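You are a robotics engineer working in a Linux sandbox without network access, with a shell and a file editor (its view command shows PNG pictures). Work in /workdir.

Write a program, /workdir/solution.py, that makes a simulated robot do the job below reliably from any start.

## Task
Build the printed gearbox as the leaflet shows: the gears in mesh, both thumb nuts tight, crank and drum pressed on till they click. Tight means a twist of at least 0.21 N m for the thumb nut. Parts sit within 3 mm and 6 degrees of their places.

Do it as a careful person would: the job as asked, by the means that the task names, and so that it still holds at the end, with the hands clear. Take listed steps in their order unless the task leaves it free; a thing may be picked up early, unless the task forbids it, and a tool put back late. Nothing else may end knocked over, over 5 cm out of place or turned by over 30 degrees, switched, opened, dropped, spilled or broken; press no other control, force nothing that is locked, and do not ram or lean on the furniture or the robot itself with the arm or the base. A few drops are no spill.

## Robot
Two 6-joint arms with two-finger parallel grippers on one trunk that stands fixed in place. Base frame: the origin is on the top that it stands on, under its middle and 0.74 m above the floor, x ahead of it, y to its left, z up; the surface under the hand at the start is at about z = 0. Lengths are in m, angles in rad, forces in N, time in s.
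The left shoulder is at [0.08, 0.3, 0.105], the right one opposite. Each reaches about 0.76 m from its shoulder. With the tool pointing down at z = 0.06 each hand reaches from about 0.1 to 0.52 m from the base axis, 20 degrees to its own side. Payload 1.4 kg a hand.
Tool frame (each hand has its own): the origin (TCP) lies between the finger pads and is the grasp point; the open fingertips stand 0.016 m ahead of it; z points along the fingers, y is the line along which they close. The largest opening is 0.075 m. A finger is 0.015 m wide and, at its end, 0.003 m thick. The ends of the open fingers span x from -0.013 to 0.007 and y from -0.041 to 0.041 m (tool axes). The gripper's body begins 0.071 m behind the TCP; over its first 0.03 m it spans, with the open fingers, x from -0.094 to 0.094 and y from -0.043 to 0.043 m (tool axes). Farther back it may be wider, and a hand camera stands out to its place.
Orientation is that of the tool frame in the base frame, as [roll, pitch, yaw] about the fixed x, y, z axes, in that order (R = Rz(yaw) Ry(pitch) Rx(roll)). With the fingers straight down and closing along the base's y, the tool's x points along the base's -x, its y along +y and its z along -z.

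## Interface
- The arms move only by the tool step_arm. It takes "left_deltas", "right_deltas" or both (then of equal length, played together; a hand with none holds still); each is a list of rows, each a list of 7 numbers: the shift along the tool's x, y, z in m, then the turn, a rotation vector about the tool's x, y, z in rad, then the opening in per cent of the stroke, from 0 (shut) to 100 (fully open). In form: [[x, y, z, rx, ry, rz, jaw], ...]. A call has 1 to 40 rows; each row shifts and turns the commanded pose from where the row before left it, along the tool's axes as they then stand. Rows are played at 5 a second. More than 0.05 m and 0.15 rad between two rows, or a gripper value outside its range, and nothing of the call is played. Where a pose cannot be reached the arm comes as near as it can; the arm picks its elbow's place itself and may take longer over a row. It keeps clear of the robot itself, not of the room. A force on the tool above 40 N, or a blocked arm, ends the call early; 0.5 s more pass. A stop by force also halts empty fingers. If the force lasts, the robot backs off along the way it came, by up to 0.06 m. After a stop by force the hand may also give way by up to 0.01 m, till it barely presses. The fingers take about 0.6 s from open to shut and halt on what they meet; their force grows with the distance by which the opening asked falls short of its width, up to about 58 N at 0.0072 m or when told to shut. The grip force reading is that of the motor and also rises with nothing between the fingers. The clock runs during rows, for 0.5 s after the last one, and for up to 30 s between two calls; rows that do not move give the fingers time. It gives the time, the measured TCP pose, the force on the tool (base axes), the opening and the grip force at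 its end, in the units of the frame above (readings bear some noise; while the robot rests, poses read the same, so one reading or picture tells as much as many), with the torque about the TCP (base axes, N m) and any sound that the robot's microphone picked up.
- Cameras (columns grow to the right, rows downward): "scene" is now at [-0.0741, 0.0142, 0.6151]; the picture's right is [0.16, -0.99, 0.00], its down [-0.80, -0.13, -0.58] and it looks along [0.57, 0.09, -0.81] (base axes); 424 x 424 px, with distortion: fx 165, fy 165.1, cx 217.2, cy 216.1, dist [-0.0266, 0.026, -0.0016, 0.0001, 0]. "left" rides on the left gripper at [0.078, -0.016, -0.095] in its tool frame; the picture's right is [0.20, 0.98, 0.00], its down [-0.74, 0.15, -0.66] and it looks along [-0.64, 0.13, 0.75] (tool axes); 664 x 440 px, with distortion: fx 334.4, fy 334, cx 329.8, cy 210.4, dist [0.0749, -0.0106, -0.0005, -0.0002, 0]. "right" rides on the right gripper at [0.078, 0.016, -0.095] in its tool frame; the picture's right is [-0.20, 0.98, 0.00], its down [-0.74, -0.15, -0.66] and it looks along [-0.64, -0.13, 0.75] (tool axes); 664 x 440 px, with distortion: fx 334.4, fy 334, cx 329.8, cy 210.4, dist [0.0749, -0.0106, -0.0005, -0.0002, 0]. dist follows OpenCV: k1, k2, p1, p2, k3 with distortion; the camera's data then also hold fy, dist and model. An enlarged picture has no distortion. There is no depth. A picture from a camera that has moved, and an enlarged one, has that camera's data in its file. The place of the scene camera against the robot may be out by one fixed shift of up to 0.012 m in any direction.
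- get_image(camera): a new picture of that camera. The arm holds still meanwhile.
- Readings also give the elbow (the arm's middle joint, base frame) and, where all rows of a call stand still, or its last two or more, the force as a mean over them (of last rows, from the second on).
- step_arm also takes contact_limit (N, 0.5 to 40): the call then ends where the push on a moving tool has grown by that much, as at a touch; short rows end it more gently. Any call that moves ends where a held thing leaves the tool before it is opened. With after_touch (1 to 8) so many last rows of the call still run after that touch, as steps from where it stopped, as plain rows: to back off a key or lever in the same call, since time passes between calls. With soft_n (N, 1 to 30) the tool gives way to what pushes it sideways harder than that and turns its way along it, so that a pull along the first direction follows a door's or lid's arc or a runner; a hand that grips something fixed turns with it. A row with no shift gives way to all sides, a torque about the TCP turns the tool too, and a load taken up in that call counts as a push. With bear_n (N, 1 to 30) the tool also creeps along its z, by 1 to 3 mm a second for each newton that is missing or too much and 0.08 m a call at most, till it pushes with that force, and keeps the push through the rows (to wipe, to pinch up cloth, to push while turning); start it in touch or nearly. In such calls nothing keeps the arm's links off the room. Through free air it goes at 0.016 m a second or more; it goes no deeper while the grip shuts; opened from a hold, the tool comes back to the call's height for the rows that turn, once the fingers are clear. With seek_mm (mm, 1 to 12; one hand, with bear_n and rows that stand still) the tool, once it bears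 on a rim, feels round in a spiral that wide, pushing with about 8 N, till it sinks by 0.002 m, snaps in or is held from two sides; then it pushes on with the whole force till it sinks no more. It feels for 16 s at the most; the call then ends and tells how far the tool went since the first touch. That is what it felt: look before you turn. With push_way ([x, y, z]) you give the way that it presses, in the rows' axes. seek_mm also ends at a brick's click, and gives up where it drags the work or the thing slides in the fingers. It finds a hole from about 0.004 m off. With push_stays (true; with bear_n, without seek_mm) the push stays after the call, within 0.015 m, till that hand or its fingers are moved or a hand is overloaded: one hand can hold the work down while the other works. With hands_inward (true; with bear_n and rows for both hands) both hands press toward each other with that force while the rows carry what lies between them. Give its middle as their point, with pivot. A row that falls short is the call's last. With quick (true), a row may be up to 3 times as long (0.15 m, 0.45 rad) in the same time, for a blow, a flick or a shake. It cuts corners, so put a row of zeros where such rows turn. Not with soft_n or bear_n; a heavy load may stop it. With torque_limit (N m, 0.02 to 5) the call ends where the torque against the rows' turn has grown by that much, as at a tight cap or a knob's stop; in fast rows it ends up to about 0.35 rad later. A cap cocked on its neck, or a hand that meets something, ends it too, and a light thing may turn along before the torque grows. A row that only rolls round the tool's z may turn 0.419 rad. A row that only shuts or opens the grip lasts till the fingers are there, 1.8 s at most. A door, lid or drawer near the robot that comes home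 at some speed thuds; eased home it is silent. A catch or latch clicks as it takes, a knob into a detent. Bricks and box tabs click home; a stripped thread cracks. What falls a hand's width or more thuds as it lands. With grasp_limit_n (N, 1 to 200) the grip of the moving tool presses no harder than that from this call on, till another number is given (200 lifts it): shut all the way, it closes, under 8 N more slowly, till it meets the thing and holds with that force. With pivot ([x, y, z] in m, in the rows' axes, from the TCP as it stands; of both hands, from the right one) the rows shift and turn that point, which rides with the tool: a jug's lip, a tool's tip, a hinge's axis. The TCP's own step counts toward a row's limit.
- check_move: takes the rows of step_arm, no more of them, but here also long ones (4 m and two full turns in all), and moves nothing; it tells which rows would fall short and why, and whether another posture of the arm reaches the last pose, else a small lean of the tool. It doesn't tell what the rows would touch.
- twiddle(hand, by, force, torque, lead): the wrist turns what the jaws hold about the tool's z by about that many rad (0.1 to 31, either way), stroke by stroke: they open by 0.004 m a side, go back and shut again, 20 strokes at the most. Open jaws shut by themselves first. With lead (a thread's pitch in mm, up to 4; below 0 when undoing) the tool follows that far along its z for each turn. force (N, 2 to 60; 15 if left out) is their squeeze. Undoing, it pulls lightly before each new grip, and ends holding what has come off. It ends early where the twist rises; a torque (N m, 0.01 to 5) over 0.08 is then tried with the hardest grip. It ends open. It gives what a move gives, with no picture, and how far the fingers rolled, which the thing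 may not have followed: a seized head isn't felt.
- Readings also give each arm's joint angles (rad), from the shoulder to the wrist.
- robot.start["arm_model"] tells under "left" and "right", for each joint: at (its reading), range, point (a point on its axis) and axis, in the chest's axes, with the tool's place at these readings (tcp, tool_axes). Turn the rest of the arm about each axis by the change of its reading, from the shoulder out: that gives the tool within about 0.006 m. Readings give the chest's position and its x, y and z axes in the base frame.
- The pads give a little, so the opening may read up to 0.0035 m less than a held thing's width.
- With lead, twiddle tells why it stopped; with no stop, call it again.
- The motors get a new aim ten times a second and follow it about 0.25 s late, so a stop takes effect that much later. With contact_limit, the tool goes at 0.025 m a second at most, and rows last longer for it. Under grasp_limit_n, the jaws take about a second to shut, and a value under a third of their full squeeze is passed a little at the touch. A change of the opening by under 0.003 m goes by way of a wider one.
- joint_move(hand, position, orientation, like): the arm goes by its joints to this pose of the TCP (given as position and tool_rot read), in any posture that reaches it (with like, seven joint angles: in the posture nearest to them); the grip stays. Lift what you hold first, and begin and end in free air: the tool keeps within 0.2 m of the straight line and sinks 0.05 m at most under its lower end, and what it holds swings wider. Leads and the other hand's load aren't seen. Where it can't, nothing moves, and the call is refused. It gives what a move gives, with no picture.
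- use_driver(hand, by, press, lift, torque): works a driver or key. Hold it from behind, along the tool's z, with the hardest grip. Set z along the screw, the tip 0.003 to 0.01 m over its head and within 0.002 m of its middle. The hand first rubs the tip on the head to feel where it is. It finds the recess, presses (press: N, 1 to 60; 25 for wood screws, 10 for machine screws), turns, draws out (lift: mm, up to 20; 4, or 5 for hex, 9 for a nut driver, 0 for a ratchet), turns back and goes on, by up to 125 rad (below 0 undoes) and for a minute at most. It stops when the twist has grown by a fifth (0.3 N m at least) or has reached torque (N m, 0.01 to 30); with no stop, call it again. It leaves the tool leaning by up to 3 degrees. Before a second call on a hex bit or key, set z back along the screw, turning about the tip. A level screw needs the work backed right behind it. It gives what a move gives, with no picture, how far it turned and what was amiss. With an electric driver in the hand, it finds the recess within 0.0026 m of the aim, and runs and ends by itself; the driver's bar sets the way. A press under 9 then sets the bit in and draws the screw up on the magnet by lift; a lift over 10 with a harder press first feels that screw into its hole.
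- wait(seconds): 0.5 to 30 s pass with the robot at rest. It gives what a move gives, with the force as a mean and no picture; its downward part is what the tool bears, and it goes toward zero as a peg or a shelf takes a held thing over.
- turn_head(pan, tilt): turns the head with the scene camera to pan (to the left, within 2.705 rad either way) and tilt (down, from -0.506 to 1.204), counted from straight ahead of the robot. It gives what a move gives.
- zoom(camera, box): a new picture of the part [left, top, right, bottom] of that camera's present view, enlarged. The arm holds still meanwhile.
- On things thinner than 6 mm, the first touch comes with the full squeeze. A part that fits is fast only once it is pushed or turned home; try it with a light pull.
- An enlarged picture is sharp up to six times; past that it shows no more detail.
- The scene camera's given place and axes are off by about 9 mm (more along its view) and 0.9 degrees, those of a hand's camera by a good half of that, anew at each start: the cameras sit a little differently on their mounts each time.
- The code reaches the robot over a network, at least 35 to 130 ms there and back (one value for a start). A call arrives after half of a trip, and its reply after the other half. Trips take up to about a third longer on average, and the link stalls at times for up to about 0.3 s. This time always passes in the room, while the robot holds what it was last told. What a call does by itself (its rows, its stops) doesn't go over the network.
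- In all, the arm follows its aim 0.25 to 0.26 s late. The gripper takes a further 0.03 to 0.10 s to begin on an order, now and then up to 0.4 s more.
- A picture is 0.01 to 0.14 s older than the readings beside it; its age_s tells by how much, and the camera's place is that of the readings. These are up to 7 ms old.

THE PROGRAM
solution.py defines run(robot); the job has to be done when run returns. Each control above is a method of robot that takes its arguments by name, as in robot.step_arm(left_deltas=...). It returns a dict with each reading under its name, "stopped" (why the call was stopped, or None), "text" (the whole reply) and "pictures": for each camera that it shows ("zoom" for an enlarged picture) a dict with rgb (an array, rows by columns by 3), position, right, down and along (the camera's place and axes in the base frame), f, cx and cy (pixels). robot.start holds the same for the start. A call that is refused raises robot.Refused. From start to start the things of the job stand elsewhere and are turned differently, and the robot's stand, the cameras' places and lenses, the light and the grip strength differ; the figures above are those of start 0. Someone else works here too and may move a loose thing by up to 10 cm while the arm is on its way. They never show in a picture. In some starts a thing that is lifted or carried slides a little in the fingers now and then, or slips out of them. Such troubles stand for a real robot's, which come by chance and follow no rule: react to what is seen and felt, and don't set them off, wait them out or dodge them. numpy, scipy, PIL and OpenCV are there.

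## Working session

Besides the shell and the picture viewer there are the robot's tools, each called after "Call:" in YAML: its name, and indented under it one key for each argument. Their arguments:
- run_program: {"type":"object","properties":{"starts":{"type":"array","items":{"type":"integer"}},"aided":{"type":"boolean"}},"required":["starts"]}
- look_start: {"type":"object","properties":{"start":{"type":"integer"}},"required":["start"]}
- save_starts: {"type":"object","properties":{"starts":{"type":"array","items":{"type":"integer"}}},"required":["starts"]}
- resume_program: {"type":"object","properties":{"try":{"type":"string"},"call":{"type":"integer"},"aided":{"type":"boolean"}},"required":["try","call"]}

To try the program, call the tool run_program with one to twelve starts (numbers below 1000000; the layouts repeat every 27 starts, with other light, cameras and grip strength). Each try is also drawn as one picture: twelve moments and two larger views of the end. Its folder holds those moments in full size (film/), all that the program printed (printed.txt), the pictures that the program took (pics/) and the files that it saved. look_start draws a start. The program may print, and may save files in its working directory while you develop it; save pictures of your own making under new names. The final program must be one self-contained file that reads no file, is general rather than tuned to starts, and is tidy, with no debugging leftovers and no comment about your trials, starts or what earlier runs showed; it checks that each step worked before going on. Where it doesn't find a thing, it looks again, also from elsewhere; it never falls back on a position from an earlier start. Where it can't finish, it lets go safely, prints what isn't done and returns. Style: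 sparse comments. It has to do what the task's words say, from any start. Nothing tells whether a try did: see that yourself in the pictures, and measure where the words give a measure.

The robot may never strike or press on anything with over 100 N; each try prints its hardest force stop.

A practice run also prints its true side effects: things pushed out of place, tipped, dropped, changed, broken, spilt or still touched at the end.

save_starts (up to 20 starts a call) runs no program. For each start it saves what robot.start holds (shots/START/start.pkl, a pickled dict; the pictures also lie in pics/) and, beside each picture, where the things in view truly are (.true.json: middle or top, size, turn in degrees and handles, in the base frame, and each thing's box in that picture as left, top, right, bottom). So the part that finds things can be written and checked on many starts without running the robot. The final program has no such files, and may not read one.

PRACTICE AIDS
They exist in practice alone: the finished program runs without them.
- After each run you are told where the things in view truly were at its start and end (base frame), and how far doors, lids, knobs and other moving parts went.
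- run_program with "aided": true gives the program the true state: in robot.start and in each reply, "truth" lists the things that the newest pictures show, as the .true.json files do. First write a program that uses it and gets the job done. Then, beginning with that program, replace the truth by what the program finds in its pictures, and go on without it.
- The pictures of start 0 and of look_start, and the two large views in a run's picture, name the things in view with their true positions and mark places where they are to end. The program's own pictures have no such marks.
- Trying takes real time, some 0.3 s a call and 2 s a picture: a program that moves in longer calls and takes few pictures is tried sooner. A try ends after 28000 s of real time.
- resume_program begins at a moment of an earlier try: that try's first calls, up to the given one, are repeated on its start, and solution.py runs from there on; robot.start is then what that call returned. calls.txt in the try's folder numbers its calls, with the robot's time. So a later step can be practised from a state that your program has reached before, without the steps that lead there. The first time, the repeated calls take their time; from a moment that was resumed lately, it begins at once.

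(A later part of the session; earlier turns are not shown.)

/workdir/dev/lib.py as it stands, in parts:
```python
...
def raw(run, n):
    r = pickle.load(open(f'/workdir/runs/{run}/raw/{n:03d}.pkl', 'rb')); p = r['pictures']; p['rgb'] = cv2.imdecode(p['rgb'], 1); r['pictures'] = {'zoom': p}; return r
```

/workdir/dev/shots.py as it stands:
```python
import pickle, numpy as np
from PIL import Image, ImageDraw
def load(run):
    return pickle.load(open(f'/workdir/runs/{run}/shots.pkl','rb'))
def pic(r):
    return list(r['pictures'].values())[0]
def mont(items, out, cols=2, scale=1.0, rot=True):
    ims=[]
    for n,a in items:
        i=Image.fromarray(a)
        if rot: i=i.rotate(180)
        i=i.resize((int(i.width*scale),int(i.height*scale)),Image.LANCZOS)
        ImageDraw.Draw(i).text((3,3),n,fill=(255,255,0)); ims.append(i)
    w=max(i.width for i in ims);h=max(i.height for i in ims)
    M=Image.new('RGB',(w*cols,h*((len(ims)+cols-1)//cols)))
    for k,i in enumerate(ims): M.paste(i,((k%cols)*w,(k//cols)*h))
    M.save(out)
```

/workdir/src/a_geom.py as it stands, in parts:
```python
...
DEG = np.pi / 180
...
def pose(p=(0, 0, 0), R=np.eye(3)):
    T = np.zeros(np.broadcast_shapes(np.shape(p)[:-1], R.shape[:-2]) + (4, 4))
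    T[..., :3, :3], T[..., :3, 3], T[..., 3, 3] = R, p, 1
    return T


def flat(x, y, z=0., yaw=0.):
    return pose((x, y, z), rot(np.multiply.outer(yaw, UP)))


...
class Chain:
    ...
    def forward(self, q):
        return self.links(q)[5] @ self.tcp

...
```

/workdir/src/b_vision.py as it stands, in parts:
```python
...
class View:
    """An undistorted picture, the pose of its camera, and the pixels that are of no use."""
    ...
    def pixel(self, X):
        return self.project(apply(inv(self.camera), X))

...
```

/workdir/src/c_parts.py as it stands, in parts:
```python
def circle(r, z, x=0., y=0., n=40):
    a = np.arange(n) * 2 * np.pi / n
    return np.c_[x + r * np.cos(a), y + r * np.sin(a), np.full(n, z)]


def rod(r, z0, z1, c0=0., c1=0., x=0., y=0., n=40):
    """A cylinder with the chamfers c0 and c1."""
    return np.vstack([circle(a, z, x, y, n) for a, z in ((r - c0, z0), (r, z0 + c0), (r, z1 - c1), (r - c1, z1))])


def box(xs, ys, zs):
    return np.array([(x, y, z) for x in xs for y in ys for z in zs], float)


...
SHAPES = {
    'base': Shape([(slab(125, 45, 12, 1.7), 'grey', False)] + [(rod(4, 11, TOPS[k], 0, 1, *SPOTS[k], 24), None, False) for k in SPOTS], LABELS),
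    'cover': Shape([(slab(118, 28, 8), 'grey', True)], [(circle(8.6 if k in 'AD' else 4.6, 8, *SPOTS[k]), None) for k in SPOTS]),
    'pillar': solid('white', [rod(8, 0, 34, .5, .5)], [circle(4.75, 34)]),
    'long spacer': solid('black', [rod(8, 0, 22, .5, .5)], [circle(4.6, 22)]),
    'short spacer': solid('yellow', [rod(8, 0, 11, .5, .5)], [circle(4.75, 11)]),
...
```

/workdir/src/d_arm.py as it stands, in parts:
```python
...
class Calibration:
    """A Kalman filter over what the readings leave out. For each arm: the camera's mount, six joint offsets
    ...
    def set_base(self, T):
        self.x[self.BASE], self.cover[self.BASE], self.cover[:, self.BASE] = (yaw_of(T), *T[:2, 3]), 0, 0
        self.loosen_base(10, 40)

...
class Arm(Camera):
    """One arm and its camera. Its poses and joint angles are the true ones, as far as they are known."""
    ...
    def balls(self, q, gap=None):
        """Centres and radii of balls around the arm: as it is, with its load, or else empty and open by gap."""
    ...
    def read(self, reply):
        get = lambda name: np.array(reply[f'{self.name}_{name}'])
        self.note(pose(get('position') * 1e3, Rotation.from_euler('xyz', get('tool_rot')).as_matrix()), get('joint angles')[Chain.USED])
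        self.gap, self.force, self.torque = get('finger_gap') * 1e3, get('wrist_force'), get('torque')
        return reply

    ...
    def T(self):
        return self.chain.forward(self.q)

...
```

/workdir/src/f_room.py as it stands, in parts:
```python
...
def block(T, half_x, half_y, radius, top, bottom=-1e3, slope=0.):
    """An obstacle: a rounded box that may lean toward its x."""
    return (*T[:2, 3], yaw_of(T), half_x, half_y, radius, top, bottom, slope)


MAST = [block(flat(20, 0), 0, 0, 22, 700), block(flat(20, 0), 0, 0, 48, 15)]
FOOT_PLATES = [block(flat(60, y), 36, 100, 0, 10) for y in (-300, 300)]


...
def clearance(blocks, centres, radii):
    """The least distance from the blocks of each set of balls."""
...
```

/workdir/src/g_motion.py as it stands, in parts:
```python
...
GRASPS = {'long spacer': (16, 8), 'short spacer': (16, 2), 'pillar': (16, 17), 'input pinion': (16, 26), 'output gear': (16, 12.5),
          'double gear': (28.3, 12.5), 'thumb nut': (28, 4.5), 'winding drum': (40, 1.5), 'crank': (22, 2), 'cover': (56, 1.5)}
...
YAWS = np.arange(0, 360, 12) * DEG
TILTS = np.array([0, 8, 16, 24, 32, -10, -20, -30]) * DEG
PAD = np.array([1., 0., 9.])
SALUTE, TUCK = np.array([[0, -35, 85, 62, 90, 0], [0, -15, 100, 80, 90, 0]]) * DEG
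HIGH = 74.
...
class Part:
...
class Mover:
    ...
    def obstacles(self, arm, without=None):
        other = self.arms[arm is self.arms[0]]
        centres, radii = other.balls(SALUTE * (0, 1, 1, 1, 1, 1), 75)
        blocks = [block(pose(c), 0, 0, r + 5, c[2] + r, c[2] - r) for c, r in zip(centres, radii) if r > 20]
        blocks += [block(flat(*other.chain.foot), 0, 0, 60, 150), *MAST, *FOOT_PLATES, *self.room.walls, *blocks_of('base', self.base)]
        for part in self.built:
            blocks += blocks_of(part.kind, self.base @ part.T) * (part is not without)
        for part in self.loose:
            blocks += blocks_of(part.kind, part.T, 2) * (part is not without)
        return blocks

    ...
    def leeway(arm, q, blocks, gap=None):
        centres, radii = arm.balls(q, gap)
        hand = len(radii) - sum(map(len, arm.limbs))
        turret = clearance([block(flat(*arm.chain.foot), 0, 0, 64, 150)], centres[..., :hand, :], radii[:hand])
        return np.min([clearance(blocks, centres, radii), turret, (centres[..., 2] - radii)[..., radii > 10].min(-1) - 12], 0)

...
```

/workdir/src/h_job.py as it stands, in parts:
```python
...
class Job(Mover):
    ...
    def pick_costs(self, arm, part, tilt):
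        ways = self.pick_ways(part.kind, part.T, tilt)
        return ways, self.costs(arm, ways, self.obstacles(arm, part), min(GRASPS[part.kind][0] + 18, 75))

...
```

```bash
cd /workdir; cat > /tmp/t5.py <<'E'
import sys; sys.path.insert(0,'/workdir/dev')
from lib import *
from scipy.optimize import minimize
class R: start=pickle.load(open('/workdir/shots/1/start.pkl','rb'))
a=Arm(R,'left',Calibration()); o=Arm(R,'right',Calibration())
s=[x for x in pickle.load(open('/tmp/S.pkl','rb')) if np.isfinite(x[1]).all()]
q=np.array([x[1] for x in s]); y=np.array([x[2] for x in s]); oth=np.array(['other' in x[3] for x in s]); C,Rr=a.balls(q,75); n=len(Rr)-19
OC,OR=o.balls(SALUTE,75); OC,OR=OC[n:n+6],OR[n:n+6]
dother=(np.linalg.norm(C[:,:,None]-OC,axis=-1)-Rr[:,None]-OR).min((1,2))
dup=(np.linalg.norm(C[:,:n,None]-C[:,None,n:n+6],axis=-1)-Rr[:n,None]-Rr[n:n+6]).min((1,2))
def cyl(C,R,x,y,r,h):
    side=np.hypot(C[...,0]-x,C[...,1]-y)-r; ab=C[...,2]-h
    return (np.where((side>0)&(ab>0),np.hypot(side,ab),np.maximum(side,ab))-R).min(1)
def parts(p):
    mast=(np.hypot((C[...,0]-p[0]-p[1]*C[...,2]/100)/np.hypot(1,p[1]/100),C[...,1])-Rr-p[2]).min(1)
    return np.array([mast,cyl(C,Rr,20,0,p[3],p[4]),cyl(C[:,:n],Rr[:n],60,300,p[5],p[6]),cyl(C,Rr,60,-300,p[7],p[8]),
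      clearance([block(flat(60,300),36,100,p[9],p[10]),block(flat(60,-300),36,100,p[9],p[10])],C[:,:n],Rr[:n]),dother-p[11],dup-p[12]])
def loss(p):
    d=parts(p).min(0); r=np.where(y==0,d-1.5,np.where(y>0,np.minimum(d,0),np.maximum(d,0))); return np.log1p((r/3)**2).sum()
p=minimize(loss,[20,-40,33,45,20,58,137,58,137,5,20,0,0],method='Powell').x; P=parts(p); d=P.min(0); w=P.argmin(0)
print(p)
for k,nm in enumerate('mast foot own other plate otherarm upper'.split()):
    m=(w==k)&(y==0)
    if m.any(): print(nm,m.sum(),'other',(m&oth).sum(),np.percentile(d[m],[0,10,25,50,75,90,100]),'ok low',np.sort(d[(y>0)&(w==k)])[:6])
for k in np.argsort(-np.abs(d)*(y==0))[:22]:
    print('   %.0f'%d[k],w[k],oth[k],np.round(q[k]/DEG),np.round(a.chain.forward(q[k])[:3,3]))
E
python3 /tmp/t5.py
```

```text
[ 33.46 -42.53  28.49  40.64  23.36  59.15 121.48  61.09 116.24   1.82  63.13 -17.69 -11.86]
mast 177 other 0 [-22.54  -7.44  -3.35   1.48   5.17   9.72  15.38] ok low [-4.98 -1.07  1.4   2.3   2.35  3.1 ]
foot 14 other 0 [-1.94 -0.31  0.67  2.12  5.07  8.26 10.63] ok low [-4.46 -1.9  -1.88 -1.2   0.53  1.97]
own 76 other 0 [-10.89  -5.53  -1.82   1.89   5.61   8.09  24.36] ok low [-12.58  -6.02  -5.35  -4.79  -4.77   1.71]
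other 43 other 32 [-15.69  -2.28  -0.72   1.42   3.89   5.68   7.79] ok low [-3.76 -2.59  2.53  5.88  9.47 13.61]
plate 168 other 5 [-18.33  -2.32  -1.23   1.71   5.9    8.93  14.07] ok low [-5.13 -3.81 -1.4  -0.62  4.51  5.21]
otherarm 2 other 2 [-10.64  -9.35  -7.42  -4.2   -0.98   0.95   2.24] ok low []
upper 8 other 0 [-3.64 -3.58 -1.54  2.    3.64  8.   13.45] ok low [-0.1   6.12 18.31 25.11 25.32]
   24 2 False [ -4. -46. 136.  77.  71. 108.] [201. 216. 136.]
   -23 0 False [107. -12. 134.  60. 101. -84.] [74. 91. 59.]
   -20 0 False [ 92.   1.  94.  70. 100.  63.] [ 38. -15. 163.]
   -19 0 False [ 92.   5.  98.  58. 104.  44.] [ 58. -45. 134.]
   -18 4 False [ 68. -39. 156.  23.  72. -21.] [109.  83.  45.]
   -17 0 False [103. -11. 138.  54.  99. -80.] [ 85. 102.  31.]
   -17 0 False [92. -5. 95. 76. 97. 79.] [ 26.   8. 188.]
   16 2 False [ 99. -39. 146.  38.  71. -25.] [-8. 97. 80.]
   -16 3 True [ 77.  45.  66.  69.  89. 114.] [ 122. -173.   22.]
   -16 0 False [90. -2. 95. 73. 98. 70.] [ 41.  -1. 172.]
   15 0 False [  99.  -12.   99.   78.   92. -101.] [ 65.  23. 206.]
   15 0 False [102. -14. 100.  80.  90. -86.] [ 51.  44. 207.]
   -15 0 False [ 63.  10. 133.  30.  57. 103.] [ 79. -19.  19.]
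   15 0 False [ 94.  40.  79.  74. 112. -57.] [129. -65.  39.]
   -15 0 False [91. -6. 95. 78. 90. 83.] [  9.  17. 195.]
   -14 0 False [ 92.   5. 102.  46. 104.  30.] [ 67. -69. 123.]
   14 4 False [ 77.  30.  86.  59.  69. 106.] [  61. -143.   69.]
   14 0 False [  88.   33.   83.   69.   76. -113.] [  74. -104.   24.]
   14 4 False [122. -35. 146.  36.  77. -20.] [-72. 129.  67.]
   -14 4 False [ 56. -59. 156.  58. 120.  47.] [170. 234.  45.]
   14 0 False [  95.   -8.   98.   77.   91. -111.] [ 76.   0. 196.]
   14 0 False [ 91.   1.  92.  75.  88. -49.] [ 81.   6. 172.]
```

```bash
cd /workdir; cat > /tmp/t6.py <<'E'
import sys; sys.path.insert(0,'/workdir/dev')
from lib import *
ims=[]
for run in ('011_start0','011_start5'):
    r=raw(run,3); v=View(r['pictures']['zoom']); im=cv2.resize((255*(v.rgb/255.)**.6).astype(np.uint8),None,fx=2,fy=2,interpolation=cv2.INTER_CUBIC)
    def draw(X,col):
        P=np.round((v.pixel(X)+.5)*2-.5).astype(np.int32); cv2.polylines(im,[cv2.convexHull(P)],True,col,1)
    draw(np.vstack([circle(19,z,20-.4*z) for z in (0,480)]),(255,0,0))
    draw(rod(48,0,15,x=20),(0,255,0))
    for y in (300,-300):
        draw(box((24,96),(y-100,y+100),(0,10)),(0,255,0)); draw(rod(45,0,140,x=60,y=y),(255,255,0))
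    h=im.shape[0]; ims.append(im[int(h*.45):])
cv2.imwrite('/workdir/pics/a.png',np.vstack(ims)[...,::-1]); print(ims[0].shape)
E
python3 /tmp/t6.py
```

```text
(467, 848, 3)
```

View /workdir/pics/a.png

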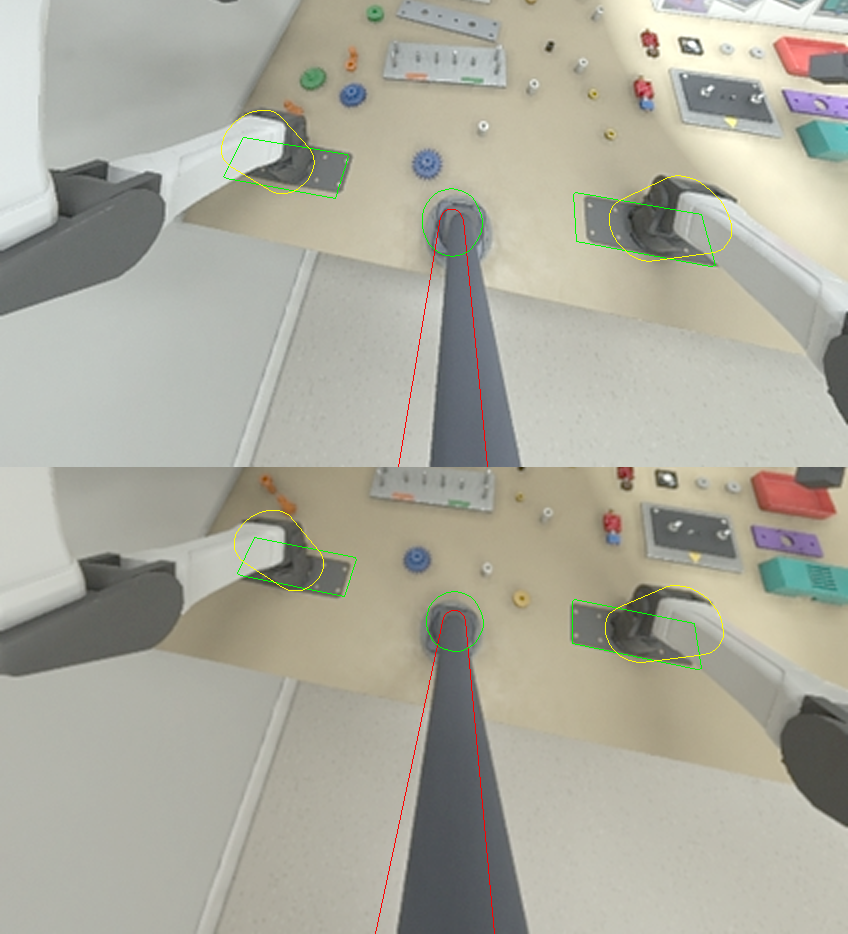

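```bash
cd /workdir
python3 - <<'E'
p='src/f_room.py'; s=open(p).read()
s=s.replace('''MAST = [block(flat(20, 0), 0, 0, 22, 700), block(flat(20, 0), 0, 0, 48, 15)]
FOOT_PLATES = [block(flat(60, y), 36, 100, 0, 10) for y in (-300, 300)]
''','''# The camera mast and the arms' feet, with the room that the robot keeps from them.
BODY = [block(flat(28, 0), 0, 0, 27, 700, slope=-.425), block(flat(15, 0), 0, 0, 44, 19),
        *[block(flat(60, y), 34, 97, 0, 57) for y in (-300, 300)]]
''')
open(p,'w').write(s)
p='src/g_motion.py'; s=open(p).read()
s=s.replace("block(flat(*other.chain.foot), 0, 0, 60, 150), *MAST, *FOOT_PLATES,","block(flat(*other.chain.foot), 0, 0, 57, 125), *BODY,")
s=s.replace("0, 0, 64, 150)], centres","0, 0, 55, 125)], centres")
s=s.replace("TILTS = np.array([0, 8, 16, 24, 32, -10, -20, -30]) * DEG","TILTS = np.array([0, 8, -10, 16, -20, 24, -30, 32, -38, 40, 48]) * DEG")
s=s.replace("(centres[..., 2] - radii)[..., radii > 10].min(-1) - 12], 0)","(centres[..., 2] - radii)[..., radii > 1.5].min(-1) - 7], 0)")
s=s.replace("zip(centres, radii) if r > 20]","zip(centres, radii - 8) if r > 12]")
open(p,'w').write(s)
E
cat > dev/t7.py <<'E'
"""feasibility of picks with true places on all shown layouts"""
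import sys; sys.path.insert(0,'/workdir/dev')
from lib import *
import json
names={'gearbox cover':'cover','gearbox base':'base',**{k:k for k in GRASPS}}
def things(s):
    th=[]
    for f in glob.glob(f'/workdir/shots/{s}/pics/*.true.json'):
        for t in json.load(open(f))['things']:
            if t['name'] in names and not any(t['name']==u['name'] and np.allclose(t['centre'],u['centre'],atol=.003) for u in th): th.append(t)
    out=[]
    for t in th:
        k=names[t['name']]; T=flat(*np.array(t['centre'][:2])*1e3,0,t['yaw']*DEG); out.append(Part(k,T@pose(-SHAPES[k].middle*(1,1,0))))
    return out
def log(*a): pass
def make(s,extra=()):
    class R: start=pickle.load(open(f'/workdir/shots/{s}/start.pkl','rb'))
    j=Job(R); th=things(s)+list(extra); j.calibration.set_base([p for p in th if p.kind=='base'][0].T); j.loose=[p for p in th if p.kind!='base']
    class Rm: walls=[]
    j.room=Rm; return j
if __name__=='__main__':
  for s in range(17):
    j=make(s,{0:[Part('input pinion',flat(148,334))],13:[Part('output gear',flat(1,160))]}.get(s,()))
    for part in j.loose:
        c=part.T[:2,3]; d=min(np.hypot(*(c-(60,300))),np.hypot(*(c-(60,-300)))); m=np.hypot(*(c-(20,0)))
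        if not(d<135 or d>520 or m<100): continue
        o=[]
        for arm in j.arms:
            for t in TILTS:
                cs=j.pick_costs(arm,part,t)[1]
                if np.isfinite(cs.min()): o.append((cs.min()+5*t*t,'%s%d:%.1f(%d)'%(arm.name[0],round(t/DEG),cs.min(),np.isfinite(cs).sum())))
        print(s,part.kind,c.round(),'T%d M%d'%(d,m),' '.join(x[1] for x in sorted(o)[:4]))
E
python3 dev/t7.py
```

```text
0 input pinion [148. 334.] T94 M357 l-10:1.1(10) l-20:0.7(12) l-30:1.0(14) l-38:1.4(7)
1 pillar [ 616. -148.] T576 M614 r32:0.1(7) r40:0.2(9) r-30:1.7(1) r-38:1.7(2)
1 output gear [183. 315.] T123 M354 l0:0.3(12) l-10:0.2(13) l8:0.5(12) l-20:0.2(18)
2 short spacer [ 79. -67.] T233 M89 l0:0.1(14) r0:0.2(10) l8:0.2(13) r8:0.2(9)
3 pillar [149. 270.] T93 M299 l-20:0.4(13) l-10:1.0(2) l-30:0.6(13) l-38:0.8(4)
4 pillar [ 67. -83.] T217 M95 r0:0.2(10) l0:0.2(16) l8:0.1(13) r8:0.2(14)
4 pillar [ 124. -196.] T122 M221 r0:0.3(8) r-10:0.3(10) r8:0.7(8) r-20:0.3(15)
6 pillar [ 553. -111.] T527 M544 r24:0.1(9) r-20:0.9(2) r-10:1.5(2) r32:0.1(11)
8 double gear [183. 301.] T123 M342 l-10:0.2(5) l0:0.4(4) l-20:0.2(4) l8:1.4(4)
9 pillar [528. -30.] T540 M508 r24:0.1(8) r-20:0.9(2) r32:0.1(11) l32:0.1(8)
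9 short spacer [  76. -169.] T131 M178 r-10:0.4(6) r-20:0.3(8) r0:1.5(1) l32:0.4(13)
9 long spacer [98. 24.] T278 M81 l0:0.3(11) l8:0.3(11) r8:0.3(13) l-10:0.3(13)
9 double gear [158. 314.] T98 M342 l-10:0.8(1) l-20:0.4(3) l-30:1.7(5) l-38:1.4(1)
10 pillar [ 599. -155.] T558 M599 r24:0.1(5) r32:0.1(9) r-20:1.4(1) r-30:1.1(2)
11 pillar [ 94. 182.] T122 M196 l-20:0.5(8) l-10:1.0(5) r24:1.1(3) l-30:0.7(6)
11 double gear [111. -27.] T277 M94 l0:0.1(5) r0:0.2(5) l8:0.2(5) r8:0.2(7)
13 short spacer [ 92. -24.] T277 M75 l0:0.4(10) l-10:0.3(15) r0:0.5(9) l8:0.4(11)
13 input pinion [-21. 303.] T81 M305 l-20:1.3(3) l-30:1.7(7) l-38:2.3(9) l-10:5.2(2)
14 pillar [509.  34.] T521 M490 l16:0.6(4) l24:0.2(10) r24:0.3(5) l-20:0.8(3)
16 short spacer [72. 34.] T266 M62 r-20:0.7(8) r-10:1.2(7) l-20:0.9(8) l-10:1.5(5)
16 long spacer [178. 243.] T131 M289 l0:0.5(12) l-10:0.5(13) l8:0.7(13) l-20:0.6(10)
```

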